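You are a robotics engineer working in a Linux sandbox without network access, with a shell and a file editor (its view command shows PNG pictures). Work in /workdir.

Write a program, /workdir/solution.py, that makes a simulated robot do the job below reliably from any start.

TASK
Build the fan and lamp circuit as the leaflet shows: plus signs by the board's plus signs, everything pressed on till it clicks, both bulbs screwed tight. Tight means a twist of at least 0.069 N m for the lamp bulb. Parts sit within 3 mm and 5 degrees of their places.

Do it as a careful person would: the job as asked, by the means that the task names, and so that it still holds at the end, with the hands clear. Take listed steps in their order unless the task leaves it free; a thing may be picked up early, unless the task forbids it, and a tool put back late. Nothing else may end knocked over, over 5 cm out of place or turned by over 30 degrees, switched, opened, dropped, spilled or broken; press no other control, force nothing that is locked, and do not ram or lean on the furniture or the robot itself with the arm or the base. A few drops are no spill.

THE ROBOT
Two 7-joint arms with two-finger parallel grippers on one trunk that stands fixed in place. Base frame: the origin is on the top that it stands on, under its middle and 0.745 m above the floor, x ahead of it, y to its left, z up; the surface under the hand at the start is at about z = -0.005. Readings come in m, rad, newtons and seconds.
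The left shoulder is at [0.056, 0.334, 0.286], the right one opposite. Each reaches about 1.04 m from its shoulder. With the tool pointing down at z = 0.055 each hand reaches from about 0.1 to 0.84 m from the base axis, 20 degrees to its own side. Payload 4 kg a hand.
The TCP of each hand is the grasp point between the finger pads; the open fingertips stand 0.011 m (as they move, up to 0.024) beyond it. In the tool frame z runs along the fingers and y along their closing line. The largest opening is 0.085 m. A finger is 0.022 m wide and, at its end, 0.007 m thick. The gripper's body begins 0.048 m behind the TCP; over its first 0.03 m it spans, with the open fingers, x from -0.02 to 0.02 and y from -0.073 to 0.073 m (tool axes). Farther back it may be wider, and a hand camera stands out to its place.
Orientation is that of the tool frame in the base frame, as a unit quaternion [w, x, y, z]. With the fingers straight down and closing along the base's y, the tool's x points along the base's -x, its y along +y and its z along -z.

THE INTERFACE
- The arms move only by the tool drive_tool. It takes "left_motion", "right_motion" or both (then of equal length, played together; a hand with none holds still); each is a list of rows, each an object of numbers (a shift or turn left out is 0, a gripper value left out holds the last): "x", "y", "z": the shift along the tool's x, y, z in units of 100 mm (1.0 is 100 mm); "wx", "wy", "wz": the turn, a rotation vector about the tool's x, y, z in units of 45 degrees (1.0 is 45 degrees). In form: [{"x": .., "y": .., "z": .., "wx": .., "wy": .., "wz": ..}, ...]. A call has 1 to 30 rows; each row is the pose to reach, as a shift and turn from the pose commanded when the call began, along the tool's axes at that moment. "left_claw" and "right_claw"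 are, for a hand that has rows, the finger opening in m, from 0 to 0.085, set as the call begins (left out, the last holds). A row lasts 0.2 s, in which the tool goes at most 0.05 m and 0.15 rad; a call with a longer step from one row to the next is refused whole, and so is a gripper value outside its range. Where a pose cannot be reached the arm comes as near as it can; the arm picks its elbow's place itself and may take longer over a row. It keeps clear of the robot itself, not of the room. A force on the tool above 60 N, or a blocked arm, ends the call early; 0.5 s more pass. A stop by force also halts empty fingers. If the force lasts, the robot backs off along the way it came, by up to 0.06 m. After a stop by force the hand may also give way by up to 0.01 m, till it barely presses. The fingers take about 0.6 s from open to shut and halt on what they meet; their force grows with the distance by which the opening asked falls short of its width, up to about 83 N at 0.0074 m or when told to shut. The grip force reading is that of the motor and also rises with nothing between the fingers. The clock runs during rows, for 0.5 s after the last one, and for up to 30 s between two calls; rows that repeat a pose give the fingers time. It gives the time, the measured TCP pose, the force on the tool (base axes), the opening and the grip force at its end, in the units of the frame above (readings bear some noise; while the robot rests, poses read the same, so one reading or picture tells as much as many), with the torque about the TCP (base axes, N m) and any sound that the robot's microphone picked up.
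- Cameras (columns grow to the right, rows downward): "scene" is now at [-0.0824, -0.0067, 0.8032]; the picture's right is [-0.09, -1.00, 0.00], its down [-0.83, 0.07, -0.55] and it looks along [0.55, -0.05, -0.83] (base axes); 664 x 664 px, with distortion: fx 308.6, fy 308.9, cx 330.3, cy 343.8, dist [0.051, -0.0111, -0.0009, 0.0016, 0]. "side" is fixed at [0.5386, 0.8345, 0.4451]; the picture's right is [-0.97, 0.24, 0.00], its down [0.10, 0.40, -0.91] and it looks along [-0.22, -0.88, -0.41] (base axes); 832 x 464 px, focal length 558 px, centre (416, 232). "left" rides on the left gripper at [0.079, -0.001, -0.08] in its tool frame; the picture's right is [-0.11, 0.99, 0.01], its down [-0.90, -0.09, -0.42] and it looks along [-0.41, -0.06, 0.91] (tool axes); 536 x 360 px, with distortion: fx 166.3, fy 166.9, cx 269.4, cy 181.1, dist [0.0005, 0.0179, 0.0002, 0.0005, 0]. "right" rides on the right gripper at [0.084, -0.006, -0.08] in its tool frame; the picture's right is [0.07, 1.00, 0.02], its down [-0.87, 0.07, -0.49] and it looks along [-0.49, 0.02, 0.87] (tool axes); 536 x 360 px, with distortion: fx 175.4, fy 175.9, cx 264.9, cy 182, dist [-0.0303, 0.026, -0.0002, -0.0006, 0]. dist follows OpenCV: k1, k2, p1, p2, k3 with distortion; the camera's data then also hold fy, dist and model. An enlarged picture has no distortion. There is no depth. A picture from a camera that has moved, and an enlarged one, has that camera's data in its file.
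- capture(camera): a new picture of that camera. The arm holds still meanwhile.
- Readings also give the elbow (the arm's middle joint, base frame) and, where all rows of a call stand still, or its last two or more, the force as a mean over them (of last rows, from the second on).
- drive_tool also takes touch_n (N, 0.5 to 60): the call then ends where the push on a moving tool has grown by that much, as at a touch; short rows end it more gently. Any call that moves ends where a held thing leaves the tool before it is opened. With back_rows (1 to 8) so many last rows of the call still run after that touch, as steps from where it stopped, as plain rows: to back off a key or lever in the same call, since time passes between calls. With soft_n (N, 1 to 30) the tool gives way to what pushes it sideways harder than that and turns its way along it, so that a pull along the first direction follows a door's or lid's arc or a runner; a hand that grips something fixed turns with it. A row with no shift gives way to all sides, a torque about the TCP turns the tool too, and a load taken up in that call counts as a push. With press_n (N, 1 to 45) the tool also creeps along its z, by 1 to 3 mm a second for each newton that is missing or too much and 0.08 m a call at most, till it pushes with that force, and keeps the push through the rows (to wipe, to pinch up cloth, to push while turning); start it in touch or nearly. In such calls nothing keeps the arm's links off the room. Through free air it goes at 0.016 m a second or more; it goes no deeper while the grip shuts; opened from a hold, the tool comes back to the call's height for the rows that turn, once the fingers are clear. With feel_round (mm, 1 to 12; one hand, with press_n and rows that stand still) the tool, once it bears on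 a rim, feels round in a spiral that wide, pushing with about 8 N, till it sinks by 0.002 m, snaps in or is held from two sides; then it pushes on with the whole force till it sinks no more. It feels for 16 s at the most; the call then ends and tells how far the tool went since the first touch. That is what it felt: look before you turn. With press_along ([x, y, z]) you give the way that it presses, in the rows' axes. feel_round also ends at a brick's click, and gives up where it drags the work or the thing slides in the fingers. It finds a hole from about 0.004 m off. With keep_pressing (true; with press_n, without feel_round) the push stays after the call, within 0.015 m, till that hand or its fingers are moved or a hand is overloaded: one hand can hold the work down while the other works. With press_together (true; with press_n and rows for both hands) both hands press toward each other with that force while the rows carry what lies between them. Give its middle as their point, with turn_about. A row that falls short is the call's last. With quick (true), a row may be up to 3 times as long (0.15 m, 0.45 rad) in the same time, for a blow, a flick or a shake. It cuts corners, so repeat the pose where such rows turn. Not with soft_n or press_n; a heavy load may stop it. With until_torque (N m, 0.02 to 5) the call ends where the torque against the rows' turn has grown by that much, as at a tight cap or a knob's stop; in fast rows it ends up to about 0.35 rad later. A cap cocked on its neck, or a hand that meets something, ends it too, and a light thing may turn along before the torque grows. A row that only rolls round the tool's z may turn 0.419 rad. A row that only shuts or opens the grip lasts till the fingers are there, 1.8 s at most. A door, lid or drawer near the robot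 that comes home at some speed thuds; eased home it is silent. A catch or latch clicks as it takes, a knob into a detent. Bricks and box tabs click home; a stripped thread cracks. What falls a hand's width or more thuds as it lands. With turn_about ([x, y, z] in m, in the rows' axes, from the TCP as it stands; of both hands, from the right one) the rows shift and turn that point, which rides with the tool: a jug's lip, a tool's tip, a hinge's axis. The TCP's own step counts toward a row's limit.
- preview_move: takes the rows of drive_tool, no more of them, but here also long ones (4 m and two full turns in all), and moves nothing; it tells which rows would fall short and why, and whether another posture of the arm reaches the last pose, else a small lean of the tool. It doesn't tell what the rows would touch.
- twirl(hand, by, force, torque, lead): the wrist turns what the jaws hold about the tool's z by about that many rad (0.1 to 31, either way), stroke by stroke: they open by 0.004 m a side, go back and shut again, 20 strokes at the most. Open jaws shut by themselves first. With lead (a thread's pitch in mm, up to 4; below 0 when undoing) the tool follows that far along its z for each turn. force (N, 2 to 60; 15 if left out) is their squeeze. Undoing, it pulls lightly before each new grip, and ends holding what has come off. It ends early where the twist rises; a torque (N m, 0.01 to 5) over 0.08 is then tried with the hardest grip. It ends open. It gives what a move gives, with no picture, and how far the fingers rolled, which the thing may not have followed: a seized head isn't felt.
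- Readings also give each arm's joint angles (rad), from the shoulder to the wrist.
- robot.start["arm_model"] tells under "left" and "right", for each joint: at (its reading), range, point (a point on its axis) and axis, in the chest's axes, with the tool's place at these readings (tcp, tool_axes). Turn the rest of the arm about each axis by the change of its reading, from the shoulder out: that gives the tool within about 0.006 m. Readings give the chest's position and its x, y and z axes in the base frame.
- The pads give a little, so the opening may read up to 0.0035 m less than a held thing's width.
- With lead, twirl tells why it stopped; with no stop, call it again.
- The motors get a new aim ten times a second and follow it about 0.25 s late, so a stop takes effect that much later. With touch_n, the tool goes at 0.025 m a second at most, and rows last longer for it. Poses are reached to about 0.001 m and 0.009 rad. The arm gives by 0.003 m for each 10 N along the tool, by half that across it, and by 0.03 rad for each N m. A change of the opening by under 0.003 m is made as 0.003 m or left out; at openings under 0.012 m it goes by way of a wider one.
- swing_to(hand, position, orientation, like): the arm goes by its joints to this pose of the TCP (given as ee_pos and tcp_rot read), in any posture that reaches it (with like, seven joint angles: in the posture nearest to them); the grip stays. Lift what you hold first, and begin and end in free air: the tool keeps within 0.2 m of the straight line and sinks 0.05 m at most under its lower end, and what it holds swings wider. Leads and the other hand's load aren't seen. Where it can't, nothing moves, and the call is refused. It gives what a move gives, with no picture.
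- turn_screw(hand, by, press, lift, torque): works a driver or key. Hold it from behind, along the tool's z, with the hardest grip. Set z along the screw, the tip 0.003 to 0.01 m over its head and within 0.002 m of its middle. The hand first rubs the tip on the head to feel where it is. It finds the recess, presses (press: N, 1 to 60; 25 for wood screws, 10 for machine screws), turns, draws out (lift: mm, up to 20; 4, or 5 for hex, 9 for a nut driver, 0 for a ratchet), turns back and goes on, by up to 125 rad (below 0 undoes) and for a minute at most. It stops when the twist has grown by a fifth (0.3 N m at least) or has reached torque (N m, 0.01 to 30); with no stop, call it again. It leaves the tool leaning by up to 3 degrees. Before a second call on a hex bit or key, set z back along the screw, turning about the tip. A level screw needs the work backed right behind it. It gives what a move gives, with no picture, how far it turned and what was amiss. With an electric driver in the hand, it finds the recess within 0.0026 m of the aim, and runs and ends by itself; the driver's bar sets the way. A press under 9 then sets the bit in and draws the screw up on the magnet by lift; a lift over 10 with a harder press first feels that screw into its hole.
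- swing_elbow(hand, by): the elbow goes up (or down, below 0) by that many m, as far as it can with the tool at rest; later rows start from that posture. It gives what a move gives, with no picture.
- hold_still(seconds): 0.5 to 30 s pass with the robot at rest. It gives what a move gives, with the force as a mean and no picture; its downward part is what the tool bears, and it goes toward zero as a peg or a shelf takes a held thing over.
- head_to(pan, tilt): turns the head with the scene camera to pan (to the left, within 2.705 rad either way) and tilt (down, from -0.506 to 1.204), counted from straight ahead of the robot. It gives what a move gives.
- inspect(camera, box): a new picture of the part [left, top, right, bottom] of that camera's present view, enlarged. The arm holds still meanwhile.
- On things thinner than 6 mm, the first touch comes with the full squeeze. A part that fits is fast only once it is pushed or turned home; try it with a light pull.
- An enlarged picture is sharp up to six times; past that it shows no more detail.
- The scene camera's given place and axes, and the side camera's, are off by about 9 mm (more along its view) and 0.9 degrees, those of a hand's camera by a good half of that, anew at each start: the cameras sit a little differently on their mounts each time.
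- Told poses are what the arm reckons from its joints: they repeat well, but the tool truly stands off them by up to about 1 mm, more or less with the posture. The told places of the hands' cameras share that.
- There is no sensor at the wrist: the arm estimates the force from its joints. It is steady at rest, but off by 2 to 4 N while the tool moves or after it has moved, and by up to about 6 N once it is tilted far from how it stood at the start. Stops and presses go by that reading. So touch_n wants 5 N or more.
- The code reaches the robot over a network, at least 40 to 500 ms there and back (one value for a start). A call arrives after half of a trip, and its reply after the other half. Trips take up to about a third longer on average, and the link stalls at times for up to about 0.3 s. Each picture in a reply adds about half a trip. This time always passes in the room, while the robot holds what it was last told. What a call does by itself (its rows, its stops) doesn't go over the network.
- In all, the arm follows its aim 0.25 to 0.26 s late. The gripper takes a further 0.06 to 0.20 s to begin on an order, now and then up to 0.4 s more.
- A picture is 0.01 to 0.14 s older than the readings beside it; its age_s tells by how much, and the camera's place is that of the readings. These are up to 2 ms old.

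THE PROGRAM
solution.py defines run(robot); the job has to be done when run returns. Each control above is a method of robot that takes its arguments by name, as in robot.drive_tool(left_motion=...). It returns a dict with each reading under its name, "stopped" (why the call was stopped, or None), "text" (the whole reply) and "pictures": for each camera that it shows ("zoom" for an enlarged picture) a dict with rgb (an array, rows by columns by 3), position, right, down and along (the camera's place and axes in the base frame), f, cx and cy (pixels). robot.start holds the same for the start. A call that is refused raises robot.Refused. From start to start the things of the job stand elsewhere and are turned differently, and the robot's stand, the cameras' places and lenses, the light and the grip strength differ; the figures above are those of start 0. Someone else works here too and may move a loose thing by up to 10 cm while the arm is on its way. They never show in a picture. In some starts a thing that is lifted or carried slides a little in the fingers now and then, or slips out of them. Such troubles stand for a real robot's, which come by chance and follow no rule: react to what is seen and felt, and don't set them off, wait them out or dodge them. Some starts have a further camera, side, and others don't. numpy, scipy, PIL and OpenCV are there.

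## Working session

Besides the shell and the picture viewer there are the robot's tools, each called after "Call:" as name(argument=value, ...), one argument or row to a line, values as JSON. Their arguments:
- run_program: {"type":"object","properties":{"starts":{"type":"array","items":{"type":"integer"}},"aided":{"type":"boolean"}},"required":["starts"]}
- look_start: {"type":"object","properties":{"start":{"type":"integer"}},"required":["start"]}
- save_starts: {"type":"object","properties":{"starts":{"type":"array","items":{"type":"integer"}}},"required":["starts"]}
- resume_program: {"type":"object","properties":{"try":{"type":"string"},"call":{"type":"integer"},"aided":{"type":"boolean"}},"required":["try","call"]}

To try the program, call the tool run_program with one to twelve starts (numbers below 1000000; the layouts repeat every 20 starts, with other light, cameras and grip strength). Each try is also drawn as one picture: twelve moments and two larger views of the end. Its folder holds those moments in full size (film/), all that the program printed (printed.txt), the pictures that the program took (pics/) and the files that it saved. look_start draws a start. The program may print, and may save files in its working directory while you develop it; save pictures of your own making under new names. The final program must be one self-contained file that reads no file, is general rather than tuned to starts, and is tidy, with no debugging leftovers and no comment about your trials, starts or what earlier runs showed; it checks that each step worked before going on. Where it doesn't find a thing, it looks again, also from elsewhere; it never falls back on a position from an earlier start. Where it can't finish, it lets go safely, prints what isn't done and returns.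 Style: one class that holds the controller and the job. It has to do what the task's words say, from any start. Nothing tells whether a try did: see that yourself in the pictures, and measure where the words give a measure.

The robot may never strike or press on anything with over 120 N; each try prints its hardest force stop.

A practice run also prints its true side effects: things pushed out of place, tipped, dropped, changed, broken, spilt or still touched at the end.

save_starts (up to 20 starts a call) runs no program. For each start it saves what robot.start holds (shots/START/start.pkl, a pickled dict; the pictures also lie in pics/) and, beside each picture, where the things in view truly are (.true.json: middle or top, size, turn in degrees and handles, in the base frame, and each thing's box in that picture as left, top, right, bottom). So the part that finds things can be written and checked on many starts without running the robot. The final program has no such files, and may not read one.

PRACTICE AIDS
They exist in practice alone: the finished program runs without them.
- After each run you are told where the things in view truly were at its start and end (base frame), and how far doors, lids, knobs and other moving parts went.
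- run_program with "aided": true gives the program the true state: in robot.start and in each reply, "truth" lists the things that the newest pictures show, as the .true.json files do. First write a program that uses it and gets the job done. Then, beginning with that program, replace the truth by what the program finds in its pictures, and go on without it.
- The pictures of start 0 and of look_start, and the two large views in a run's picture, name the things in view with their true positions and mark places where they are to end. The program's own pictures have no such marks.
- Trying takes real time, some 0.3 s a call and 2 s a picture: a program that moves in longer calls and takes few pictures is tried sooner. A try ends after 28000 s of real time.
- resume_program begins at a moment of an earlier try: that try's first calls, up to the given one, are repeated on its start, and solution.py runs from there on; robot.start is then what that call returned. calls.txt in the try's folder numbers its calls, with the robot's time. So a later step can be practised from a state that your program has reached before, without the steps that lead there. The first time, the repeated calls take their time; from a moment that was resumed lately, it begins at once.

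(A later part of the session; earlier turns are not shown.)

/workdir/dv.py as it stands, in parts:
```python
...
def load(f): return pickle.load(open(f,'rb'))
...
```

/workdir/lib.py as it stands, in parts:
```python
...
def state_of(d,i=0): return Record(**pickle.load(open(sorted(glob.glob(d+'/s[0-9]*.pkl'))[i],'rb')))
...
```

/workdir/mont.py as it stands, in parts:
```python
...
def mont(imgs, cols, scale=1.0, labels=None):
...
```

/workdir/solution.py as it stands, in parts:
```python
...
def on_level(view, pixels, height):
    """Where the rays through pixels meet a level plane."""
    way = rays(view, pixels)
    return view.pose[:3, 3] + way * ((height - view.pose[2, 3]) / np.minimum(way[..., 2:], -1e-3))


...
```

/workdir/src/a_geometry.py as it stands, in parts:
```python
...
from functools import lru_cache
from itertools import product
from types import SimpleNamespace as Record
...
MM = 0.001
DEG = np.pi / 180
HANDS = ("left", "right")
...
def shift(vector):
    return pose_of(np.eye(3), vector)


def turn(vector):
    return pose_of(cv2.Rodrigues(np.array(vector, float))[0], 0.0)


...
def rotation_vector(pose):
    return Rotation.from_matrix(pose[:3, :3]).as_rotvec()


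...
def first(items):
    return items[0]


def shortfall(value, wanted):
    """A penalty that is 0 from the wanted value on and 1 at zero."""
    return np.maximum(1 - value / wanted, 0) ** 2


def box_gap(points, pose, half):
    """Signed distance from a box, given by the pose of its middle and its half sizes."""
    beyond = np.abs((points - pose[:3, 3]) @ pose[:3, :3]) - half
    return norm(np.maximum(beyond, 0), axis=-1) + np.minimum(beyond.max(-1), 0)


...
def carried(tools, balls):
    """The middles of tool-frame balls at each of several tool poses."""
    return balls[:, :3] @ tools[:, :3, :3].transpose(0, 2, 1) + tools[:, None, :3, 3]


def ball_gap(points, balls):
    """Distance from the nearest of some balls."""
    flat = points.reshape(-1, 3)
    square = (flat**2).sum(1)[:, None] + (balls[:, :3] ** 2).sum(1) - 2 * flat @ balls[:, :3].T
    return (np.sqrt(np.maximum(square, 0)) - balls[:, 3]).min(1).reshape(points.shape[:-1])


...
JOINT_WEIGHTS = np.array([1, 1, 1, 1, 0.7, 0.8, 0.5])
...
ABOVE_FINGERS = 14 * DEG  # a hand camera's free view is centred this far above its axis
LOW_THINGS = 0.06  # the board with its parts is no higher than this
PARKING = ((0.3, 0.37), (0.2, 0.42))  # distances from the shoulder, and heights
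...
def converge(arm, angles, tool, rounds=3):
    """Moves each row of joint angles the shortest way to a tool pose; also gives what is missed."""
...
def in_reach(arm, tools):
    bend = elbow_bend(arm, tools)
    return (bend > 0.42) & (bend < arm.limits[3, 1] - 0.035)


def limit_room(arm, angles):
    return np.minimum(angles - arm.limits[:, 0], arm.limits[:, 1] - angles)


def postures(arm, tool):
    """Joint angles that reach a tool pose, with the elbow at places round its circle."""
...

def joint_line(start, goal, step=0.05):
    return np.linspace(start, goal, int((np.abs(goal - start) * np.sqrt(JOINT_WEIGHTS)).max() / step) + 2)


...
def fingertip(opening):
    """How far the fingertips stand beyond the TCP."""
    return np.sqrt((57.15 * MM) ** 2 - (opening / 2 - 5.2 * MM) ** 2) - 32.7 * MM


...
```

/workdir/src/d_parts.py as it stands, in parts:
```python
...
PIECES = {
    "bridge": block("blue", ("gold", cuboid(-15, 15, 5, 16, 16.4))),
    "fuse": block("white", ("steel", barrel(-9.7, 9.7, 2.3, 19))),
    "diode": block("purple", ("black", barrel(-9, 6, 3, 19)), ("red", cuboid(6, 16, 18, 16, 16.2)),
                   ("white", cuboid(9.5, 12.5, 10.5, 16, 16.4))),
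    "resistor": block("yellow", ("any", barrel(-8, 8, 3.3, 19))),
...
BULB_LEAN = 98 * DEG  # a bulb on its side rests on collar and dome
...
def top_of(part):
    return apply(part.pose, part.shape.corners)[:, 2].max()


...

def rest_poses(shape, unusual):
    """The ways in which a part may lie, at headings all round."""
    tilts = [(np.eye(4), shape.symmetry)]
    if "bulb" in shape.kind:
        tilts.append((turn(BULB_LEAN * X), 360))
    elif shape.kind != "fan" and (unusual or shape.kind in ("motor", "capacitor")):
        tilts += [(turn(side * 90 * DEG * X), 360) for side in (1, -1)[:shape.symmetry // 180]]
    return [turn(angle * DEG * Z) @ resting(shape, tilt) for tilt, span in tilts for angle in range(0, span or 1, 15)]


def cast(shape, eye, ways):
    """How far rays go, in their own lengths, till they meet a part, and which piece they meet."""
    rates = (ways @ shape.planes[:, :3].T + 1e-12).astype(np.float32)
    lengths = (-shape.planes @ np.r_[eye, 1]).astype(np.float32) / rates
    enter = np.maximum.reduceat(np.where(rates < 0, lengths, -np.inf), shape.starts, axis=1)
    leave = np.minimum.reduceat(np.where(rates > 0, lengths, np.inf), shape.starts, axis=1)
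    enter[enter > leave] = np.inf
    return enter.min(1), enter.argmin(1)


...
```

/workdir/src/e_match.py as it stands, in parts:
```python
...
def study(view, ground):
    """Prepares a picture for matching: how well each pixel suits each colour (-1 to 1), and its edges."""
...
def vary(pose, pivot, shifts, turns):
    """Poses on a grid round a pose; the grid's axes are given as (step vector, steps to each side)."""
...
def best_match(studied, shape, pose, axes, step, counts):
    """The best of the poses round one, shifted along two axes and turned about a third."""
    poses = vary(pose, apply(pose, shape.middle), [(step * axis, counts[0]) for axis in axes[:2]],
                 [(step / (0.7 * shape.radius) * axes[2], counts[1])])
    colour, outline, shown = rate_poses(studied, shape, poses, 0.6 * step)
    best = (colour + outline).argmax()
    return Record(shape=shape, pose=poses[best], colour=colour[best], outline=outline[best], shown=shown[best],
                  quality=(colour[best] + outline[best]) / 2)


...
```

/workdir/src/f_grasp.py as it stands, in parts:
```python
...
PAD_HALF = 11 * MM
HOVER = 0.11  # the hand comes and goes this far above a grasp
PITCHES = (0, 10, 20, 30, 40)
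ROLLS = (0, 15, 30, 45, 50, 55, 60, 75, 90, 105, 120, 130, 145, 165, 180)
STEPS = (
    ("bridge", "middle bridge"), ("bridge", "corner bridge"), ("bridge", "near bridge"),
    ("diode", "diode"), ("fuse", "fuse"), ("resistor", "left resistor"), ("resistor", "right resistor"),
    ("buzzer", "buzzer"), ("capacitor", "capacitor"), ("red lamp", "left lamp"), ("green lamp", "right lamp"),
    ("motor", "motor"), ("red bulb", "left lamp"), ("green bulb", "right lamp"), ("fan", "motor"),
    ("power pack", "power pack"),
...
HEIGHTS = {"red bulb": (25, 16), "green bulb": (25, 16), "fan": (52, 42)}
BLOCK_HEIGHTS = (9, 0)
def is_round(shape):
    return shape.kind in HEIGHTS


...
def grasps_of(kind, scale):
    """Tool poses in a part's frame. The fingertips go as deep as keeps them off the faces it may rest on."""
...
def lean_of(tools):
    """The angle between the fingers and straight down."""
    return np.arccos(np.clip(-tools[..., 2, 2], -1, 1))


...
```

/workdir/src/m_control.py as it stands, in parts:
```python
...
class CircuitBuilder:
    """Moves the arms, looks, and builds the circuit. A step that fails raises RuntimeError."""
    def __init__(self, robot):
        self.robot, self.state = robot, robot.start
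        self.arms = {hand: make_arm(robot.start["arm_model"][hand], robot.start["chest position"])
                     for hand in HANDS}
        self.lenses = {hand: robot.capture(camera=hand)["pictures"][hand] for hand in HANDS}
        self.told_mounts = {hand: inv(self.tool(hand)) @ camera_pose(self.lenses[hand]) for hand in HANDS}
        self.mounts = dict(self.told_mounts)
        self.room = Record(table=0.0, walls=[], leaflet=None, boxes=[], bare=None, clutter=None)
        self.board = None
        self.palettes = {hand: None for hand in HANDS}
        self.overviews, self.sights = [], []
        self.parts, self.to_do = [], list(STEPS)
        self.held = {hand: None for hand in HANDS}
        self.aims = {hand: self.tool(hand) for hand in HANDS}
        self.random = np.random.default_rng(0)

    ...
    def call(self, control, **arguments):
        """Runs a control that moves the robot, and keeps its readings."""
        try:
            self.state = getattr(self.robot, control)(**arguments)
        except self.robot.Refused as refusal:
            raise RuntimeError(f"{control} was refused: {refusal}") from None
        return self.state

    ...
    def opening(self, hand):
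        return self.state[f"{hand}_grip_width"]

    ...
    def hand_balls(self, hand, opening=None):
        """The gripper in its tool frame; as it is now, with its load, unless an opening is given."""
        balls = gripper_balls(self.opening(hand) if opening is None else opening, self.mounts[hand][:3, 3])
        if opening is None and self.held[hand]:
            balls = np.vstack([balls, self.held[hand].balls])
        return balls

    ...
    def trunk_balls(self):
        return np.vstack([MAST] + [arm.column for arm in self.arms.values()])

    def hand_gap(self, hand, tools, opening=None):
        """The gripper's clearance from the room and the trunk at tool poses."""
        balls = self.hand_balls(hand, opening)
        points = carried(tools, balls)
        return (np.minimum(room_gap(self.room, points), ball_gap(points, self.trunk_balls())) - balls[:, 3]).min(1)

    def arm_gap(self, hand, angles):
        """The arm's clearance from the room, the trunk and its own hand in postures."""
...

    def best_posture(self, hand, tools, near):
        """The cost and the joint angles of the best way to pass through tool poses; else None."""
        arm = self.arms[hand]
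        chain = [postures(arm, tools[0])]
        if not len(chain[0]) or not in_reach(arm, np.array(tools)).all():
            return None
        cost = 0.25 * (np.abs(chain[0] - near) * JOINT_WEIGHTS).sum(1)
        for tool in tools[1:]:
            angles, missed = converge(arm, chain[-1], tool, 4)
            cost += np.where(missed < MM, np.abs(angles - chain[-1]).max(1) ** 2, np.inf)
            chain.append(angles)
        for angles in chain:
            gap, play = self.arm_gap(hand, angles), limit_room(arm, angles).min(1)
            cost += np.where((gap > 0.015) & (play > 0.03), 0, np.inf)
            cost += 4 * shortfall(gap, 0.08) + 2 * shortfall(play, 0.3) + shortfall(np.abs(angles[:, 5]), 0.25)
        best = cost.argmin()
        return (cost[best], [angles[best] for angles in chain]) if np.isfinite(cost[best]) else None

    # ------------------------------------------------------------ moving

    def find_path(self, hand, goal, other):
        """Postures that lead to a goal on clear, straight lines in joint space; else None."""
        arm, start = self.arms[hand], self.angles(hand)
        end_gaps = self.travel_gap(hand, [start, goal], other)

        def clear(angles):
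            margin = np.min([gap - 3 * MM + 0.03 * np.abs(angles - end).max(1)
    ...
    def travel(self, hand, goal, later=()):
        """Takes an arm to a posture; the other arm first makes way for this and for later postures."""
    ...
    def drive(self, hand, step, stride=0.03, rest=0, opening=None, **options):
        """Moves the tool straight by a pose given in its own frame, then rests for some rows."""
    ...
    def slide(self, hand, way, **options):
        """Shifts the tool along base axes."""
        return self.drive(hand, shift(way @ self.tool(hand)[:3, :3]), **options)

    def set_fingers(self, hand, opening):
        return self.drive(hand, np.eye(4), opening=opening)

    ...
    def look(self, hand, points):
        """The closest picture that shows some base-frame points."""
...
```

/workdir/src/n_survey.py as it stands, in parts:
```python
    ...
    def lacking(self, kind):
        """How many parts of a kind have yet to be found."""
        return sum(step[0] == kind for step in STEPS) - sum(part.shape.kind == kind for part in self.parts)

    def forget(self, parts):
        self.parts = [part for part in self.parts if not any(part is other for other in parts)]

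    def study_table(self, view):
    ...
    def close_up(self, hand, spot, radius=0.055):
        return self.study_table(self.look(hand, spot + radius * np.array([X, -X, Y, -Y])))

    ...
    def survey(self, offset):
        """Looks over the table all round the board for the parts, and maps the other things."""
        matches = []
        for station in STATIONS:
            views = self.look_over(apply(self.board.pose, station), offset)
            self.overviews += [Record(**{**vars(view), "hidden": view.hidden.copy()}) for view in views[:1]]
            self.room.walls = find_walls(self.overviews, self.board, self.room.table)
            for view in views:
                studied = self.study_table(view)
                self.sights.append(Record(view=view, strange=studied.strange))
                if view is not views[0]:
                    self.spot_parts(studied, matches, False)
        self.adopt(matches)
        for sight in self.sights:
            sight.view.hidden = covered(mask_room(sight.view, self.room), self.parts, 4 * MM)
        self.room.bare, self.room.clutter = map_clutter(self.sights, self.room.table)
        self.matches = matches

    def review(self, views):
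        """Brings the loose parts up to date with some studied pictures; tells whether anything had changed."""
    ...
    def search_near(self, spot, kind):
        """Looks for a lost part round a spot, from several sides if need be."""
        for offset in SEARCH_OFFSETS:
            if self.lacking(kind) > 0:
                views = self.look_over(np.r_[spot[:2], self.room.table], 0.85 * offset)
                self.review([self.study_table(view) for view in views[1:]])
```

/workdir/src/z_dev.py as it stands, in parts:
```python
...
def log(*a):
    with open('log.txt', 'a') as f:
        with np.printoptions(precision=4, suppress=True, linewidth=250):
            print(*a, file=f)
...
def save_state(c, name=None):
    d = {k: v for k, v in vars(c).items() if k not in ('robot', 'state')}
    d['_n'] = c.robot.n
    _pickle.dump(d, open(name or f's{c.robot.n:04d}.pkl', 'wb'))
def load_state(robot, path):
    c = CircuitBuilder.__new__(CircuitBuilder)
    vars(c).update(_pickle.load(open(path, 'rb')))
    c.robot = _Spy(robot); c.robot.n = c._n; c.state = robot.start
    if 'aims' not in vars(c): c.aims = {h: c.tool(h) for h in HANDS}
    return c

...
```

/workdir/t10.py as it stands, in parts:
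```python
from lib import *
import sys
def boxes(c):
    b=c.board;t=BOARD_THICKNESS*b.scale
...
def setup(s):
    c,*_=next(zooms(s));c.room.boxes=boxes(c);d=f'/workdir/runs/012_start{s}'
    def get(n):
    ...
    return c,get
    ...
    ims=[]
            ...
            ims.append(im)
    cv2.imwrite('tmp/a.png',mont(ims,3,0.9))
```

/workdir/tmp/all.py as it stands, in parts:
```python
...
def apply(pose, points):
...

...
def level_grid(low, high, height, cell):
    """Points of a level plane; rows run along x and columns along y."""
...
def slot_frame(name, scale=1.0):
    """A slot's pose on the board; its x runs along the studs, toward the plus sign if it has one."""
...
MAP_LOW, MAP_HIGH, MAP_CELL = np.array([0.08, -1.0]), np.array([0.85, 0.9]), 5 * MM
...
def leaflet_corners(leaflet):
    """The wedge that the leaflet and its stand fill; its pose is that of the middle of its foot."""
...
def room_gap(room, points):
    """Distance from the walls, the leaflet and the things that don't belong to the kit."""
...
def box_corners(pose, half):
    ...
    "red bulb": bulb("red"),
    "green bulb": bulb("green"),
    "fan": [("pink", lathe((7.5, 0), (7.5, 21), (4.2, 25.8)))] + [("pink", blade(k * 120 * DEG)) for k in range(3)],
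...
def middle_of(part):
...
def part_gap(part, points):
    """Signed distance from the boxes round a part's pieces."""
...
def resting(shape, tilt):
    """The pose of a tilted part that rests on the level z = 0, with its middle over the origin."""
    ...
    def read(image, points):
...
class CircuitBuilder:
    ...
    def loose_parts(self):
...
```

```bash
cd /workdir && python - <<'E'
p='/workdir/src/m_control.py';s=open(p).read()
a=s.index("    def best_posture");b=s.index("    # ------------------------------------------------------------ moving")
s=s[:a]+'''    def ways_through(self, hand, tools):
        """The costs and the joint angles of all clear ways to pass through tool poses."""
        arm = self.arms[hand]
        chain = [postures(arm, tools[0])]
        if not len(chain[0]) or not in_reach(arm, np.array(tools)).all():
            return np.zeros(0), np.zeros((0, len(tools), 7))
        costs = np.zeros(len(chain[0]))
        for tool in tools[1:]:
            angles, missed = converge(arm, chain[-1], tool, 4)
            costs += np.where(missed < MM, np.abs(angles - chain[-1]).max(1) ** 2, np.inf)
            chain.append(angles)
        for angles in chain:
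            gap, play = self.arm_gap(hand, angles), limit_room(arm, angles).min(1)
            costs += np.where((gap > 0.015) & (play > 0.03), 0, np.inf)
            costs += 4 * shortfall(gap, 0.08) + 2 * shortfall(play, 0.3) + shortfall(np.abs(angles[:, 5]), 0.25)
        return costs[np.isfinite(costs)], np.stack(chain, 1)[np.isfinite(costs)]

    def best_posture(self, hand, tools, near):
        """The cost and the joint angles of the best way to pass through tool poses; else None."""
        costs, chains = self.ways_through(hand, tools)
        costs = costs + swing_cost(chains[:, 0], near)
        return (costs.min(), chains[costs.argmin()]) if len(costs) else None

'''+s[b:]
open(p,'w').write(s)
p='/workdir/src/a_geometry.py';s=open(p).read()
s=s.replace('''def joint_line(''','''def swing_cost(start, goal):
    return 0.25 * (np.abs(goal - start) * JOINT_WEIGHTS).sum(-1)


def joint_line(''')
s=s.replace("LOW_THINGS = 0.06 ","LOW_THINGS = 0.07 ")
open(p,'w').write(s)
E
cat > src/o_plan.py <<'E'

    # ------------------------------------------------------------ choosing grasps
    # A hold is a hand round a part in some pose; a move is two holds with the same hand and grasp.

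    def things_gap(self, points, skipped=None):
        """Distance from the board, the base plates and all parts but one."""
        low, high = points.reshape(-1, 3).min(0) - 0.1, points.reshape(-1, 3).max(0) + 0.1
        near = [part for part in self.parts if part is not skipped and (low < middle_of(part)).all()
                and (middle_of(part) < high).all()]
        return np.min([box_gap(points, *box) for box in self.room.boxes] + [part_gap(part, points) for part in near], 0)

    def finger_room(self, hand, part, tools, opening):
        """How much more clearance than it needs a hand has at tool poses, and on its way down to them."""
        balls = self.hand_balls(hand, opening)
        points = carried(tools, balls)
        needed = balls[:, 3] + np.where(balls[:, 3] < 8 * MM, 1.2 * MM, 5 * MM)
        heights = points[..., 2] - needed - self.room.table
        low = heights.min(0) < 0.1
        gaps = [(self.things_gap(points[:, low], part) - needed[low]).min(1), np.where(heights.min(1) > 0, 1, -1)]
        gaps += [self.hand_gap(hand, shift(rise * Z) @ tools, opening) - 5 * MM for rise in (0, HOVER / 2, HOVER)]
        return np.min(gaps, 0)

    def holds(self, hand, part, poses, grasps, steepest, easy):
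        """The clear holds of a part in some poses, the best first; the fingers lean by at most an angle."""
        holds = []
        for width in {grasp.width for grasp in grasps}:
            pairs = [(pose, grasp) for pose in poses for grasp in grasps if grasp.width == width]
            tools = np.array([pose @ grasp.pose for pose, grasp in pairs])
            usable = (lean_of(tools) < steepest + DEG) & (np.abs(tools[:, 2, 1]) < 0.3)
            usable &= in_reach(self.arms[hand], tools) & in_reach(self.arms[hand], shift(HOVER * Z) @ tools)
            if not usable.any():
                continue
            gaps = np.array([self.finger_room(hand, part, tools[usable], width + play) for play in FINGER_PLAYS])
            costs = np.where(gaps > 0, 3 * shortfall(gaps, 6 * MM), np.inf) + 6 * shortfall(FINGER_PLAYS, 0.016)[:, None]
            for index, cost, play in zip(np.flatnonzero(usable), costs.min(0), FINGER_PLAYS[costs.argmin(0)]):
                if np.isfinite(cost):
                    pose, grasp = pairs[index]
                    holds.append(Record(hand=hand, pose=pose, grasp=grasp, tool=tools[index], opening=width + play,
                                        cost=cost + grasp.cost + (lean_of(tools[index]) / easy) ** 1.5))
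        return sorted(holds, key=cost_of)

    def sequence_cost(self, holds):
        """What it costs one arm to go through some holds; infinite if it can't."""
        costs, angles = np.zeros(1), self.angles(holds[0].hand)[None]
        for hold in holds:
            key = hold.hand, tuple(np.round(hold.tool, 4).flat)
            if key not in self.known_ways:
                self.known_ways[key] = self.ways_through(hold.hand, [shift(HOVER * Z) @ hold.tool, hold.tool])
            own, chains = self.known_ways[key]
            if not len(own):
                return np.inf
            costs = (costs[:, None] + swing_cost(angles[:, None], chains[:, 0])).min(0) + own + hold.cost
            angles = chains[:, 0]
        return costs.min()

    def best_move(self, starts, ends):
        """The cheapest move from one of some holds to one of others, as its cost and the two holds."""
        pairs = [(start, end) for start in starts for end in ends if start.hand == end.hand and start.grasp is end.grasp]
        best = (np.inf, None, None)
        for start, end in sorted(pairs, key=lambda pair: sum(map(cost_of, pair))):
            if start.cost + end.cost + 1 < best[0]:
                best = min(best, (self.sequence_cost([start, end]), start, end), key=first)
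        return best

    def best_holds(self, holds, count):
        """For each hand, the best few of some holds that its arm can take."""
        chosen = []
        for hand in HANDS:
            rated = []
            for hold in holds:
                if hold.hand == hand and (len(rated) < count or hold.cost + 0.5 < rated[count - 1][0]):
                    rated = sorted([*rated, (self.sequence_cost([hold]), hold)], key=first)
            chosen += [hold for cost, hold in rated[:count] if np.isfinite(cost)]
        return chosen

    def free_spots(self, part, goal):
        """Bare places on the table, well apart, with the roomy ones on the part's way first."""
        bare = ndimage.binary_erosion(self.room.bare, iterations=8)[::4, ::4]
        spots = level_grid(MAP_LOW, MAP_HIGH, self.room.table, MAP_CELL)[::4, ::4][bare]
        gaps = np.min([self.things_gap(spots, part), room_gap(self.room, spots) - 0.02,
                       ball_gap(spots, self.trunk_balls()) - 0.04], 0)
        reach = np.min([np.abs(norm((spots - arm.shoulder)[:, :2], axis=1) - 0.45) for arm in self.arms.values()], 0)
        costs = 3 * norm(spots - middle_of(part), axis=1) + norm(spots - goal, axis=1) + 20 * reach**2
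        costs += np.where(gaps > part.shape.radius + 0.02, 4 * shortfall(gaps, 0.11), np.inf)
        while np.isfinite(costs).any():
            spot = spots[costs.argmin()]
            yield spot
            costs[norm(spots - spot, axis=1) < 0.055] = np.inf

    def best_stopover(self, part, starts, ends, tilt):
        """The cheapest move to a free spot from which the part can be taken on with the grasp of an end hold."""
        options = []
        for spot in self.free_spots(part, ends[0].pose[:3, 3]) if starts and ends else ():
            poses = [shift(spot) @ turn(yaw * DEG * Z) @ resting(part.shape, tilt) for yaw in range(0, 360, 30)]
            downs, ups = ([hold for hand in HANDS for hold in self.holds(
                hand, part, poses, list({id(hold.grasp): hold.grasp for hold in holds if hold.hand == hand}.values()),
                STEEPEST, EASY_LEAN)] for holds in (starts, ends))
            best = (np.inf, None, None)
            for pose in poses:
                cost, start, down = self.best_move(starts, [hold for hold in downs if hold.pose is pose])
                if cost < best[0]:
                    any_way = not part.shape.symmetry and tilt[2, 2] == 1
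                    cost += self.best_move([hold for hold in ups if hold.pose is pose or any_way], ends)[0]
                    best = min(best, (cost, start, down), key=first)
            options += [best] * bool(best[1])
            if len(options) == 4:
                break
        return min(options, key=first, default=(np.inf, None, None))

    def plan(self, part, goal):
        """The next move that brings a part toward its place, as two holds, and whether it ends there."""
        shape, self.known_ways = part.shape, {}
        grasps = grasps_of(shape.kind, shape.scale)
        starts = [hold for hand in HANDS for hold in self.holds(hand, part, [part.pose], grasps, STEEPEST, EASY_LEAN)]
        goals = [goal @ turn(yaw * DEG * Z) for yaw in range(0, 360, 30 if is_round(shape) else shape.symmetry)]
        steepest = 0 if "bulb" in shape.kind else STEEPEST_PRESS
        ends = [hold for hand in HANDS for hold in self.holds(hand, part, goals, grasps, steepest, EASY_PRESS)]
        if not self.best_holds(ends, 1):
            raise RuntimeError("its place is out of reach")
        cost, start, end = self.best_move(starts, ends)
        if start:
            return start, end, True
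        starts, ends = self.best_holds(starts, 4), self.best_holds(ends, 2)
        cost, start, end = self.best_stopover(part, starts, ends, np.eye(4))
        return start, end, False
E
cat >> src/f_grasp.py <<'E'
E
python - <<'E'
p='/workdir/src/f_grasp.py';s=open(p).read()
s=s.replace("PITCHES =","""FINGER_PLAYS = np.array([16, 11, 7]) * MM  # the fingers come down opened by this much more than a part's width
STEEPEST, EASY_LEAN, STEEPEST_PRESS, EASY_PRESS = np.array([60, 35, 40, 12]) * DEG
PITCHES =""")
open(p,'w').write(s)
E
cat > t15.py <<'E'
from t10 import *
def ctl(d,i=0):
    c=CircuitBuilder.__new__(CircuitBuilder);vars(c).update(vars(state_of(d,i)));s=int(d.split('start')[1])
    c.state=pickle.load(open(f'shots/{s%20}/start.pkl','rb'));return c
def goal(c,k,n): return c.board.pose@slot_frame(n,c.board.scale)@shift(HEIGHTS.get(k,BLOCK_HEIGHTS)[1]*c.board.scale*Z)
def sim(d):
    c=ctl(d);out=[];T0=time.time()
    for k,n in STEPS:
        G=goal(c,k,n);p=min([p for p in c.loose_parts() if p.shape.kind==k],key=lambda p:norm(p.pose[:3,3]-G[:3,3]));t=''
        for _ in range(4):
            try:a,b,fin=c.plan(p,G)
            except RuntimeError as e: a=None;t+='UNREACH'
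            if not a: t+='FAIL';break
            t+='%s%d/%d%s%s'%(a.hand[0].upper(),round(lean_of(a.tool)/DEG),round(lean_of(b.tool)/DEG),'e'*bool(a.grasp.cost),'*'*int(min(a.opening,b.opening)-a.grasp.width<0.01));p.pose=b.pose
            if fin:break
            t+='>'
        p.pose=G;p.slot=n
        if t[1:]!='0/0':out.append(k[:7]+':'+t)
    print(d[-3:],'%.0fs'%(time.time()-T0),' '.join(out),flush=True)
if __name__=='__main__':
    for d in sys.argv[1:]: sim(d)
E
OMP_NUM_THREADS=1 python t15.py runs/013_*
```

```text
117 5s bridge:L10/10 bridge:R30/30e bridge:R30/30e diode:L10/10 resisto:R20/20 capacit:FAIL red lam:L30/30e>R10/10 green l:R40/40 motor:FAIL red bul:FAIL green b:FAIL fan:R10/10 power p:R15/15e
120 6s bridge:L10/10 diode:R10/10 fuse:L10/10 resisto:R20/20 buzzer:R10/10 capacit:L40/50e>L0/0 green l:L30/30 motor:FAIL red bul:R38/60>R0/0 green b:L38/60>L0/0
```

```bash
cd /workdir && cat > t16.py <<'E'
from t15 import *
def topview(c,k=700):
    H=(c.room.clutter<0).sum(2);im0=cv2.applyColorMap((H*6).astype(np.uint8),cv2.COLORMAP_JET);im0[H==0]=0;im0[c.room.bare]=90
    f=lambda P:np.round(np.stack([(0.65-P[...,1])*k,(0.75-P[...,0])*k],-1)).astype(np.int32)
    u,v=np.meshgrid(np.arange(int(1.6*k)),np.arange(int(.85*k)));im=cv2.remap(im0,((0.65-u/k-MAP_LOW[1])/MAP_CELL).astype('f'),((0.75-v/k-MAP_LOW[0])/MAP_CELL).astype('f'),0)
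    for b in c.room.boxes: cv2.polylines(im,[cv2.convexHull(f(box_corners(*b)))],True,(255,255,255))
    cv2.polylines(im,[cv2.convexHull(f(leaflet_corners(c.room.leaflet)))],True,(255,255,255))
    for a in c.arms.values(): cv2.circle(im,f(a.shoulder),int(.24*k),(0,160,0))
    for p in c.parts:
        for q in p.shape.pieces: cv2.fillConvexPoly(im,cv2.convexHull(f(apply(p.pose,q))),(0,200,255))
        cv2.putText(im,p.shape.kind.replace('red ','r').replace('green ','g')[:4],f(middle_of(p))+[8,0],0,.4,(255,255,255))
    return im
def why(c,p,pose=None,steep=STEEPEST):
    pose=p.pose if pose is None else pose
    for h in HANDS:
        o=[]
        for g in grasps_of(p.shape.kind,p.shape.scale):
            T=pose@g.pose
            if lean_of(T)>steep+DEG or abs(T[2,1])>.3 or not in_reach(c.arms[h],T):continue
            b=c.hand_balls(h,g.width+7*MM);P=carried(T[None],b)
            r=['t'*int((P[...,2]-b[:,3]-np.where(b[:,3]<8*MM,1.2*MM,5*MM)).min()<c.room.table),'p'*int((c.things_gap(P,p)-b[:,3]-np.where(b[:,3]<8*MM,1.2*MM,5*MM)).min()<0),'c'*int((room_gap(c.room,P)-b[:,3]).min()<5*MM),'m'*int((ball_gap(P,c.trunk_balls())-b[:,3]).min()<5*MM),'h'*int(not in_reach(c.arms[h],shift(HOVER*Z)@T)),'j'*(len(c.ways_through(h,[shift(HOVER*Z)@T,T])[0])==0)]
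            o.append('%d(%+d)%s'%(round(g.lean/DEG),round(np.arcsin(T[2,0])/DEG),''.join(r) or 'OK'))
        print(p.shape.kind,h,' '.join(o))
if __name__=='__main__':
    C=[ctl(d) for d in sorted(glob.glob('runs/013_*'))]
    cv2.imwrite('tmp/a.png',mont([topview(c,450) for c in C],2))
    for c in C:
        for p in c.parts:
            if p.shape.kind=='motor' or (c is C[0] and p.shape.kind=='green bulb'):why(c,p)
E
OMP_NUM_THREADS=1 python t16.py
```

```text
motor left 
motor right 30(-60)tcj 45(-45)cj 50(-40)cj 55(-35)c 60(-30)c 75(-15)OK 90(+0)OK 105(+15)OK 120(+30)OK 130(+40)OK 145(+55)OK -145(-55)t -130(-40)OK -120(-30)OK -105(-15)OK -90(+0)OK -75(+15)OK -60(+30)OK -55(+35)OK -50(+40)j -45(+45)cj -30(+60)cj
green bulb left 45(-53)tj 50(-48)j 55(-43)j 60(-38)OK 75(-23)OK 90(-8)t 105(+7)OK 120(+22)OK 130(+32)OK 145(+47)OK -145(-47)OK -130(-32)OK -120(-22)OK -105(-7)OK -90(+8)t -75(+23)OK -60(+38)OK -55(+43)j -50(+48)j -45(+53)j
green bulb right 45(-53)tpj 50(-48)pj 55(-43)j 60(-38)OK 75(-23)OK 90(-8)t 105(+7)OK 120(+22)OK -120(-22)OK -105(-7)OK -90(+8)t -75(+23)OK -60(+38)OK -55(+43)j -50(+48)j -45(+53)j
motor left 30(-60)tp 45(-45)p 50(-40)p 55(-35)p 60(-30)p 105(+15)p 120(+30)p 130(+40)j 145(+55)mj -145(-55)tpmj -130(-40)mj -120(-30)p -105(-15)p -60(+30)p -55(+35)p -50(+40)p -45(+45)p -30(+60)p
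motor right 45(-45)pj 50(-40)p 55(-35)p 60(-30)p 75(-15)p 90(+0)OK 105(+15)p 120(+30)p 130(+40)j 145(+55)mj -145(-55)tpmj -130(-40)pmj -120(-30)p -105(-15)p -90(+0)OK -75(+15)p -60(+30)p -55(+35)p -50(+40)p -45(+45)pj
```

View /workdir/tmp/a.png

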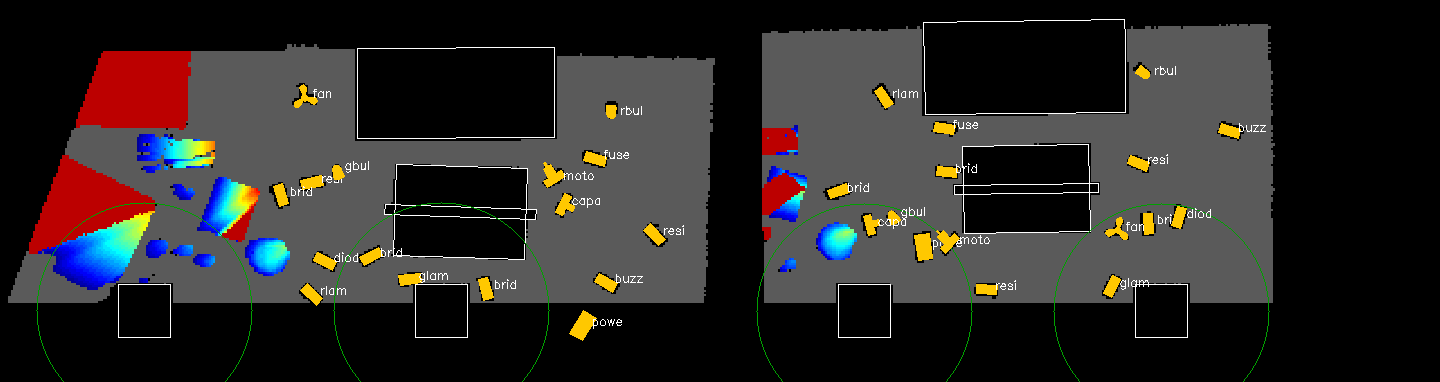

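```bash
cd /workdir && python - <<'E'
p='/workdir/src/o_plan.py';s=open(p).read()
a=s.index("    def best_stopover")
s=s[:a]+'''    def best_stopover(self, part, starts, tilts, onward, goal):
        """The cheapest move to a free spot where a part rests with some tilt and one of some holds can take it on."""
        starts = self.best_holds([hold for hold in starts
                                  if lean_of(np.array(tilts) @ hold.grasp.pose).min() < STEEPEST + DEG], 4)
        options = []
        for spot in islice(self.free_spots(part, goal), 40 * bool(starts)):
            poses = [shift(spot) @ turn(yaw * DEG * Z) @ resting(part.shape, tilt)
                     for tilt in tilts for yaw in range(0, 360, 30)]
            downs, ups = ([hold for hand in HANDS for hold in self.holds(
                hand, part, poses, [hold.grasp for hold in holds if hold.hand == hand])] for holds in (starts, onward))
            for up in ups:
                up.cost += min(hold.cost for hold in onward if hold.hand == up.hand and hold.grasp is up.grasp)
            best = NO_MOVE
            for pose in poses:
                any_way = not part.shape.symmetry and pose[2, 2] > 0.99
                later = sorted((up for up in ups if up.pose is pose or any_way), key=cost_of)[:4]
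                cost, start, down = self.best_move(starts, [hold for hold in downs if hold.pose is pose and later])
                if start and cost + later[0].cost < best[0]:
                    best = min(best, (cost + min(self.sequence_cost([up]) for up in later), start, down), key=first)
            options += [best] * bool(best[1])
            if len(options) == 4:
                break
        return min(options, key=first, default=NO_MOVE)

    def holds_now(self, part):
        grasps = grasps_of(part.shape.kind, part.shape.scale)
        return [hold for hand in HANDS for hold in self.holds(hand, part, [part.pose], grasps)]

    def plan(self, part, goal):
        """The next move that brings a part toward its place, as two holds, and whether it ends there."""
        shape, self.known_ways = part.shape, {}
        grasps, starts = grasps_of(shape.kind, shape.scale), self.holds_now(part)
        goals = [goal @ turn(yaw * DEG * Z) for yaw in range(0, 360, 30 if is_round(shape) else shape.symmetry)]
        steepest = 0 if "bulb" in shape.kind else STEEPEST_PRESS
        ends = [hold for hand in HANDS for hold in self.holds(hand, part, goals, grasps, steepest, EASY_PRESS)]
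        direct = self.best_move(starts, ends)
        if direct[0] < 2 * STOPOVER_COST:
            return *direct[1:], True
        ends = self.best_holds(ends, 2)
        if not ends:
            raise RuntimeError("its place is out of reach")
        move = self.best_stopover(part, starts, [np.eye(4)], ends, goal[:3, 3])
        if direct[0] < move[0] + STOPOVER_COST:
            return *direct[1:], True
        if move is NO_MOVE and part.pose[2, 2] < 0.7:
            righting = [Record(hand=hand, grasp=grasp, cost=0) for hand in HANDS for grasp in grasps
                        if 52 * DEG < abs(grasp.lean) < 62 * DEG]
            move = self.best_stopover(part, starts, side_tilts(shape), righting, goal[:3, 3])
        return *move[1:], False
'''
s=s.replace("def holds(self, hand, part, poses, grasps, steepest, easy):","def holds(self, hand, part, poses, grasps, steepest=STEEPEST, easy=EASY_LEAN):")
s=s.replace("        holds = []\n        for width","        holds, grasps = [], {id(grasp): grasp for grasp in grasps}.values()\n        for width")
s=s.replace("best = (np.inf, None, None)","best = NO_MOVE")
open(p,'w').write(s)
p='/workdir/src/a_geometry.py';s=open(p).read()
s=s.replace("from itertools import product","from itertools import islice, product")
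open(p,'w').write(s)
p='/workdir/src/f_grasp.py';s=open(p).read()
s=s.replace("PITCHES =","STOPOVER_COST, NO_MOVE = 3.0, (np.inf, None, None)\nPITCHES =",1)
open(p,'w').write(s)
p='/workdir/src/d_parts.py';s=open(p).read()
a=s.index("def rest_poses");b=s.index("def cast")
s=s[:a]+'''def side_tilts(shape):
    if "bulb" in shape.kind:
        return [turn(side * BULB_LEAN * X) for side in (1, -1)]
    return [turn(side * 90 * DEG * X) for side in (1, -1) if shape.kind != "fan"]


def rest_poses(shape, unusual):
    """The ways in which a part may lie, at headings all round."""
    tilts = [(np.eye(4), shape.symmetry)]
    if unusual or shape.kind in ("motor", "capacitor", "red bulb", "green bulb"):
        tilts += [(tilt, 360) for tilt in side_tilts(shape)[:1 + (shape.symmetry == 360)]]
    return [turn(angle * DEG * Z) @ resting(shape, tilt) for tilt, span in tilts for angle in range(0, span or 1, 15)]


'''+s[b:]
open(p,'w').write(s)
E
cat > src/p_job.py <<'E'

    # ------------------------------------------------------------ handling parts

    def go_above(self, hold):
        found = self.best_posture(hold.hand, [shift(HOVER * Z) @ hold.tool, hold.tool], self.angles(hold.hand))
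        if found is None:
            raise RuntimeError("no posture reaches there")
        self.travel(hold.hand, found[1][0], found[1][1:])

    def measure(self, hand, part, steps=(3, 1.5, 0.6, 0.2)):
        """Refines the pose of a part on the table; tells by how much it was off."""
        match = sharpen(self.close_up(hand, middle_of(part)), part.shape, part.pose, (X, Y, Z), steps)
        if match.quality < 0.3:
            return np.inf
        off, part.pose = mismatch(part.shape, part.pose, match.pose), match.pose
        return off

    def see_held(self, hand, axes, steps):
        """Matches the held part in a new picture; its pose is given in the tool frame."""
        held, tool = self.held[hand], self.tool(hand)
        shape, pose = held.part.shape, tool @ held.pose
        view = self.look(hand, apply(pose, shape.middle + 1.4 * (shape.corners - shape.middle)))
        over_board = box_gap(on_level(view, view.centre, self.board.pose[2, 3]), *self.room.boxes[0]) < MM
        match = sharpen(study(view, view.palette.face if over_board else view.palette.wood), shape, pose, axes, steps)
        match.pose = inv(tool) @ match.pose
        return match

    def pick_up(self, part, hold):
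        """Takes a part up; tells whether it still lay as planned."""
        hand, grasp, planned = hold.hand, hold.grasp, part.pose
        self.go_above(hold)
        if self.review([self.close_up(hand, middle_of(part), 0.12)]) or self.measure(hand, part) > 4 * MM:
            return False
        tips = apply(hold.tool, fingertip(hold.opening) * Z)[2] - PAD_HALF * np.sin(lean_of(hold.tool))
        rise = shift((top_of(part) + 0.01 - tips) * Z)
        self.reach(hand, rise @ part.pose @ grasp.pose, opening=hold.opening)
        if self.measure(hand, part) > 3 * MM:
            self.rise(hand)
            return False
        self.reach(hand, part.pose @ grasp.pose, touch_n=GUARD)
        self.set_fingers(hand, 0)
        if abs(self.opening(hand) - grasp.width) > 3 * MM:
            self.set_fingers(hand, hold.opening)
            raise RuntimeError("the fingers missed it")
        self.held[hand] = held = Record(part=part, pose=inv(self.tool(hand)) @ part.pose, hold=hold, balls=np.zeros((0, 4)))
        held.pose[1, 3] = 0
        held.pose = self.see_held(hand, (X, Y, Z), (0.6, 0.2)).pose
        held.seen = self.see_held(hand, self.tool(hand)[:3, [0, 2, 1]].T, (1.5, 0.6, 0.2))
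        held.balls = np.array([[*apply(held.pose, part.shape.middle), part.shape.radius]])
        self.rise(hand)
        return True

    def rise(self, hand):
        """Lifts a hand straight up, clear of the things on the table."""
        tool = self.tool(hand)
        way = self.room.table + 0.03 + HOVER - tool[2, 3]
        if way > 0.01:
            reply = self.slide(hand, way * Z, stride=0.02)
            if reply["stopped"]:
                raise RuntimeError(reply["stopped"])

    def carry(self, hold):
        """Carries the held part over a hold's place; gives the tool pose that puts it there."""
        hand, held = hold.hand, self.held[hold.hand]
        self.go_above(hold)
        now = self.see_held(hand, self.tool(hand)[:3, [0, 2, 1]].T, (1.5, 0.6, 0.2))
        return shift(hold.pose[:3, 3] - apply(hold.tool, held.pose[:3, 3])) @ hold.tool

    def let_go(self, hand, opening):
        held = self.held[hand]
        held.part.pose, self.held[hand] = self.tool(hand) @ held.pose, None
        self.set_fingers(hand, opening)

    def set_down(self, part, hold):
        tool = self.carry(hold)
        self.reach(hold.hand, shift(0.012 * Z) @ tool)
        self.drive(hold.hand, inv(self.aims[hold.hand]) @ shift(-0.5 * MM * Z) @ tool, touch_n=GUARD)
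        self.let_go(hold.hand, hold.opening)
        part.pose = hold.pose
        self.rise(hold.hand)

    def press_on(self, part, hold):
        hand = hold.hand
        tool = self.carry(hold)
        touch, home = np.multiply(HEIGHTS.get(part.shape.kind, BLOCK_HEIGHTS), part.shape.scale)
        self.reach(hand, shift((touch - home + 0.02) * Z) @ tool)
        self.reach(hand, shift((touch - home + 2.5 * MM) * Z) @ tool, stride=0.01)
        reply = self.drive(hand, np.eye(4), rest=4, press_n=38, feel_round=4, press_along=(-tool[2, :3]).tolist())
        log('SEAT', (self.tool(hand) - tool)[:3, 3] / MM, rotation_vector(self.tool(hand) @ inv(tool)) / DEG)
        self.let_go(hand, hold.opening)
        part.pose = hold.pose
        self.rise(hand)

    def goal_of(self, kind, slot):
        height = HEIGHTS.get(kind, BLOCK_HEIGHTS)[1] * self.board.scale
        return self.board.pose @ slot_frame(slot, self.board.scale) @ shift(height * Z)

    def fit(self, kind, slot, stop=False):
        goal = self.goal_of(kind, slot)
        for _ in range(8):
            spare = [part for part in self.loose_parts() if part.shape.kind == kind]
            if not spare:
                self.search_near(self.last_seen[kind], kind)
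                continue
            part = min(spare, key=lambda part: norm(middle_of(part) - goal[:3, 3]))
            start, end, final = self.plan(part, goal)
            if start is None:
                raise RuntimeError("there is no way to grip it")
            if not self.pick_up(part, start):
                continue
            if not final:
                self.set_down(part, end)
                continue
            if stop: return part, end
            self.press_on(part, end)
            part.slot = slot
            self.to_do.remove((kind, slot))
            return
E
python - <<'E'
p='/workdir/src/f_grasp.py';s=open(p).read()
s=s.replace("STOPOVER_COST,","GUARD = 10  # newtons at which a careful move stops\nSTOPOVER_COST,",1)
s+='''

def mismatch(shape, pose, other):
    """How far any corner of a part is from its place in another pose; a bulb may be turned about its axis."""
    corners = shape.corners * [bool(shape.symmetry), bool(shape.symmetry), 1]
    return norm(apply(pose, corners) - apply(other, corners), axis=1).max()
'''
open(p,'w').write(s)
p='/workdir/src/e_match.py';s=open(p).read()
s=s.replace('''    poses = vary(pose, apply(pose, shape.middle), [(step * axis, counts[0]) for axis in axes[:2]],
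                 [(step / (0.7 * shape.radius) * axes[2], counts[1])])''','''    turn_shows = bool(shape.symmetry) or abs(axes[2] @ pose[:3, 2]) < 0.9
    poses = vary(pose, apply(pose, shape.middle), [(step * axis, counts[0]) for axis in axes[:2]],
                 [(step / (0.7 * shape.radius) * axes[2], counts[1] * turn_shows)])''')
open(p,'w').write(s)
p='/workdir/src/n_survey.py';s=open(p).read()
s=s.replace('''    def forget(self, parts):
''','''    def forget(self, parts):
        self.last_seen.update({part.shape.kind: middle_of(part) for part in parts})
''').replace("        self.matches = matches\n","")
open(p,'w').write(s)
p='/workdir/src/m_control.py';s=open(p).read()
s=s.replace("self.parts, self.to_do = [], list(STEPS)\n","self.parts, self.to_do = [], list(STEPS)\n        self.last_seen, self.known_ways = {}, {}\n")
open(p,'w').write(s)
p='/workdir/src/z_dev.py';s=open(p).read()
s=s.replace("""    d = {k: v for k, v in vars(c).items() if k not in ('robot', 'state')}
""","""    import os
    if 'big' not in vars(c):
        c.big = os.path.abspath('big.pkl'); _pickle.dump((c.sights, c.overviews, c.room), open(c.big, 'wb'))
    d = {k: v for k, v in vars(c).items() if k not in ('robot', 'state', 'sights', 'overviews', 'room', 'matches')}
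""")
s=s.replace("""    if 'aims' not in vars(c)""","""    if 'big' in vars(c): c.sights, c.overviews, c.room = _pickle.load(open(c.big, 'rb'))
    vars(c).setdefault('last_seen', {})
    if 'aims' not in vars(c)""")
s+='''
def _wrap(name, tell):
    f = getattr(CircuitBuilder, name)
    def g(self, *a, **k):
        r = f(self, *a, **k); log(*tell(self, r, *a)); return r
    setattr(CircuitBuilder, name, g)
def _h(h): return '%s lean %d play %d at %s' % (h.hand, round(np.arcsin(h.tool[2,0])/DEG), round((h.opening-h.grasp.width)/MM), h.pose[:2,3].round(3)) if h else None
_wrap('plan', lambda c, r, p, g: ('PLAN', p.shape.kind, _h(r[0]), '->', _h(r[1]), 'w', r[0] and round(r[0].grasp.width/MM,1), r[2]))
_sharpen = sharpen
def sharpen(*a):
    global _last
    _last = _sharpen(*a); return _last
def _q(m): return 'col %.2f out %.2f shown %.2f' % (m.colour, m.outline, m.shown)
_wrap('measure', lambda c, r, *a: (' measure off %.1f' % (r/MM), _q(_last)))
def _rel(c, h, m):
    d = m.pose @ c.held[h].hold.grasp.pose; o = inv(c.held[h].hold.grasp.pose)[:3,3]
    return ((m.pose[:3,3]-o)/MM).round(1), (rotation_vector(d)/DEG).round(1)
_wrap('see_held', lambda c, r, h, *a: (' held', *_rel(c, h, r), _q(r)))
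_wrap('review', lambda c, r, *a: (' review', r, *([(p.shape.kind, middle_of(p).round(3)) for p in c.parts[-1:]] + [k for k in PIECES if c.lacking(k)] if r else [])))
def mark(c):
    c.call('hold_still', seconds=0.5); save_state(c); log('SAVED', c.robot.n, 'cpu %.0f' % _time.process_time())
'''
open(p,'w').write(s)
E
OMP_NUM_THREADS=1 python t15.py runs/013_*; tail -3 runs/013_start120/calls.txt
cat > x6.py <<'E'
def run(robot):
    try:
        c=load_state(robot,'/workdir/runs/013_start120/s0140.pkl')
        for k,n in (STEPS[9],STEPS[10],STEPS[11]):
            c.fit(k,n);mark(c)
        c.job=c.fit('red bulb','left lamp',True);mark(c)
    except Exception: log(_tb.format_exc());print('EXC')
E
cat src/*.py x6.py > solution.py
```

```text
117 11s bridge:L10/10 bridge:R45/45e>R0/0 bridge:R15/15e>L10/10 diode:L10/10 resisto:R20/20 capacit:R40/50e>R10/10 red lam:L30/30e>R10/10 green l:L30/30e>R10/10 motor:R0/0e>R30/60e>R10/10 red bul:R48/50>R0/0 green b:L38/60>R0/0 fan:R10/10 power p:R15/15e
120 9s bridge:L10/10 diode:R10/10 fuse:L10/10 resisto:R20/20 buzzer:R10/10 capacit:L40/50e>L0/0 green l:L30/30 motor:R0/0e*>L40/50e>L0/0 red bul:R38/60>R0/0 green b:L43/55>L0/0
138 208.8 s inspect
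139 209.5 s inspect
140 211.4 s hold_still
```

Call:
resume_program(
  try="013_start120",
  call=140,
)

```text
start 120: the program ran to its end; ended at 378 s after 124 calls; force stops 0; side effects: cb lamp red is still touched; picture: runs/014_start120/film.png
truly, at the start (base frame, m): bridge block middle [0.368, 0.147, 0.003], turned 83.0 degrees; bridge block middle [0.254, -0.3, 0.003], turned -177.0 degrees; bridge block middle [0.325, 0.389, 0.003], turned 108.0 degrees; fuse block middle [0.465, 0.152, 0.005], turned 81.0 degrees; diode block middle [0.268, -0.368, 0.005], turned -16.0 degrees; resistor block middle [0.107, 0.06, 0.005], turned 176.0 degrees; resistor block middle [0.388, -0.279, 0.005], turned 159.0 degrees; capacitor block middle [0.252, 0.312, 0.005], turned -75.0 degrees; buzzer block middle [0.46, -0.482, 0.007], turned 164.0 degrees; lamp block middle [0.534, 0.287, 0.007], turned 124.0 degrees; lamp block middle [0.114, -0.219, 0.007], turned 63.0 degrees; motor block middle [0.22, 0.151, 0.005], turned 46.0 degrees; lamp bulb middle [0.589, -0.29, 0.005], turned -57.0 degrees; lamp bulb middle [0.268, 0.267, 0.005], turned 99.0 degrees; fan middle [0.236, -0.236, 0.007], turned -131.0 degrees; power pack middle [0.201, 0.199, 0.009], turned -83.0 degrees
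truly, at the end (base frame, m): bridge block middle [0.368, 0.147, 0.003], turned 83.0 degrees; bridge block middle [0.254, -0.3, 0.003], turned -177.0 degrees; bridge block middle [0.325, 0.389, 0.003], turned 108.0 degrees; fuse block middle [0.465, 0.152, 0.005], turned 81.0 degrees; diode block middle [0.268, -0.368, 0.005], turned -16.0 degrees; resistor block middle [0.107, 0.06, 0.005], turned 176.0 degrees; resistor block middle [0.388, -0.279, 0.005], turned 159.0 degrees; capacitor block middle [0.252, 0.312, 0.005], turned -75.0 degrees; buzzer block middle [0.46, -0.482, 0.007], turned 164.0 degrees; lamp block middle [0.357, 0.013, 0.02], turned 91.0 degrees; lamp block middle [0.358, -0.037, 0.02], turned 91.0 degrees; motor block middle [0.331, -0.092, 0.033], turned 91.0 degrees; lamp bulb middle [0.589, -0.29, 0.119], turned -57.0 degrees; lamp bulb middle [0.268, 0.267, 0.005], turned 99.0 degrees; fan middle [0.236, -0.236, 0.007], turned -131.0 degrees; power pack middle [0.201, 0.199, 0.009], turned -83.0 degrees
EXC
```

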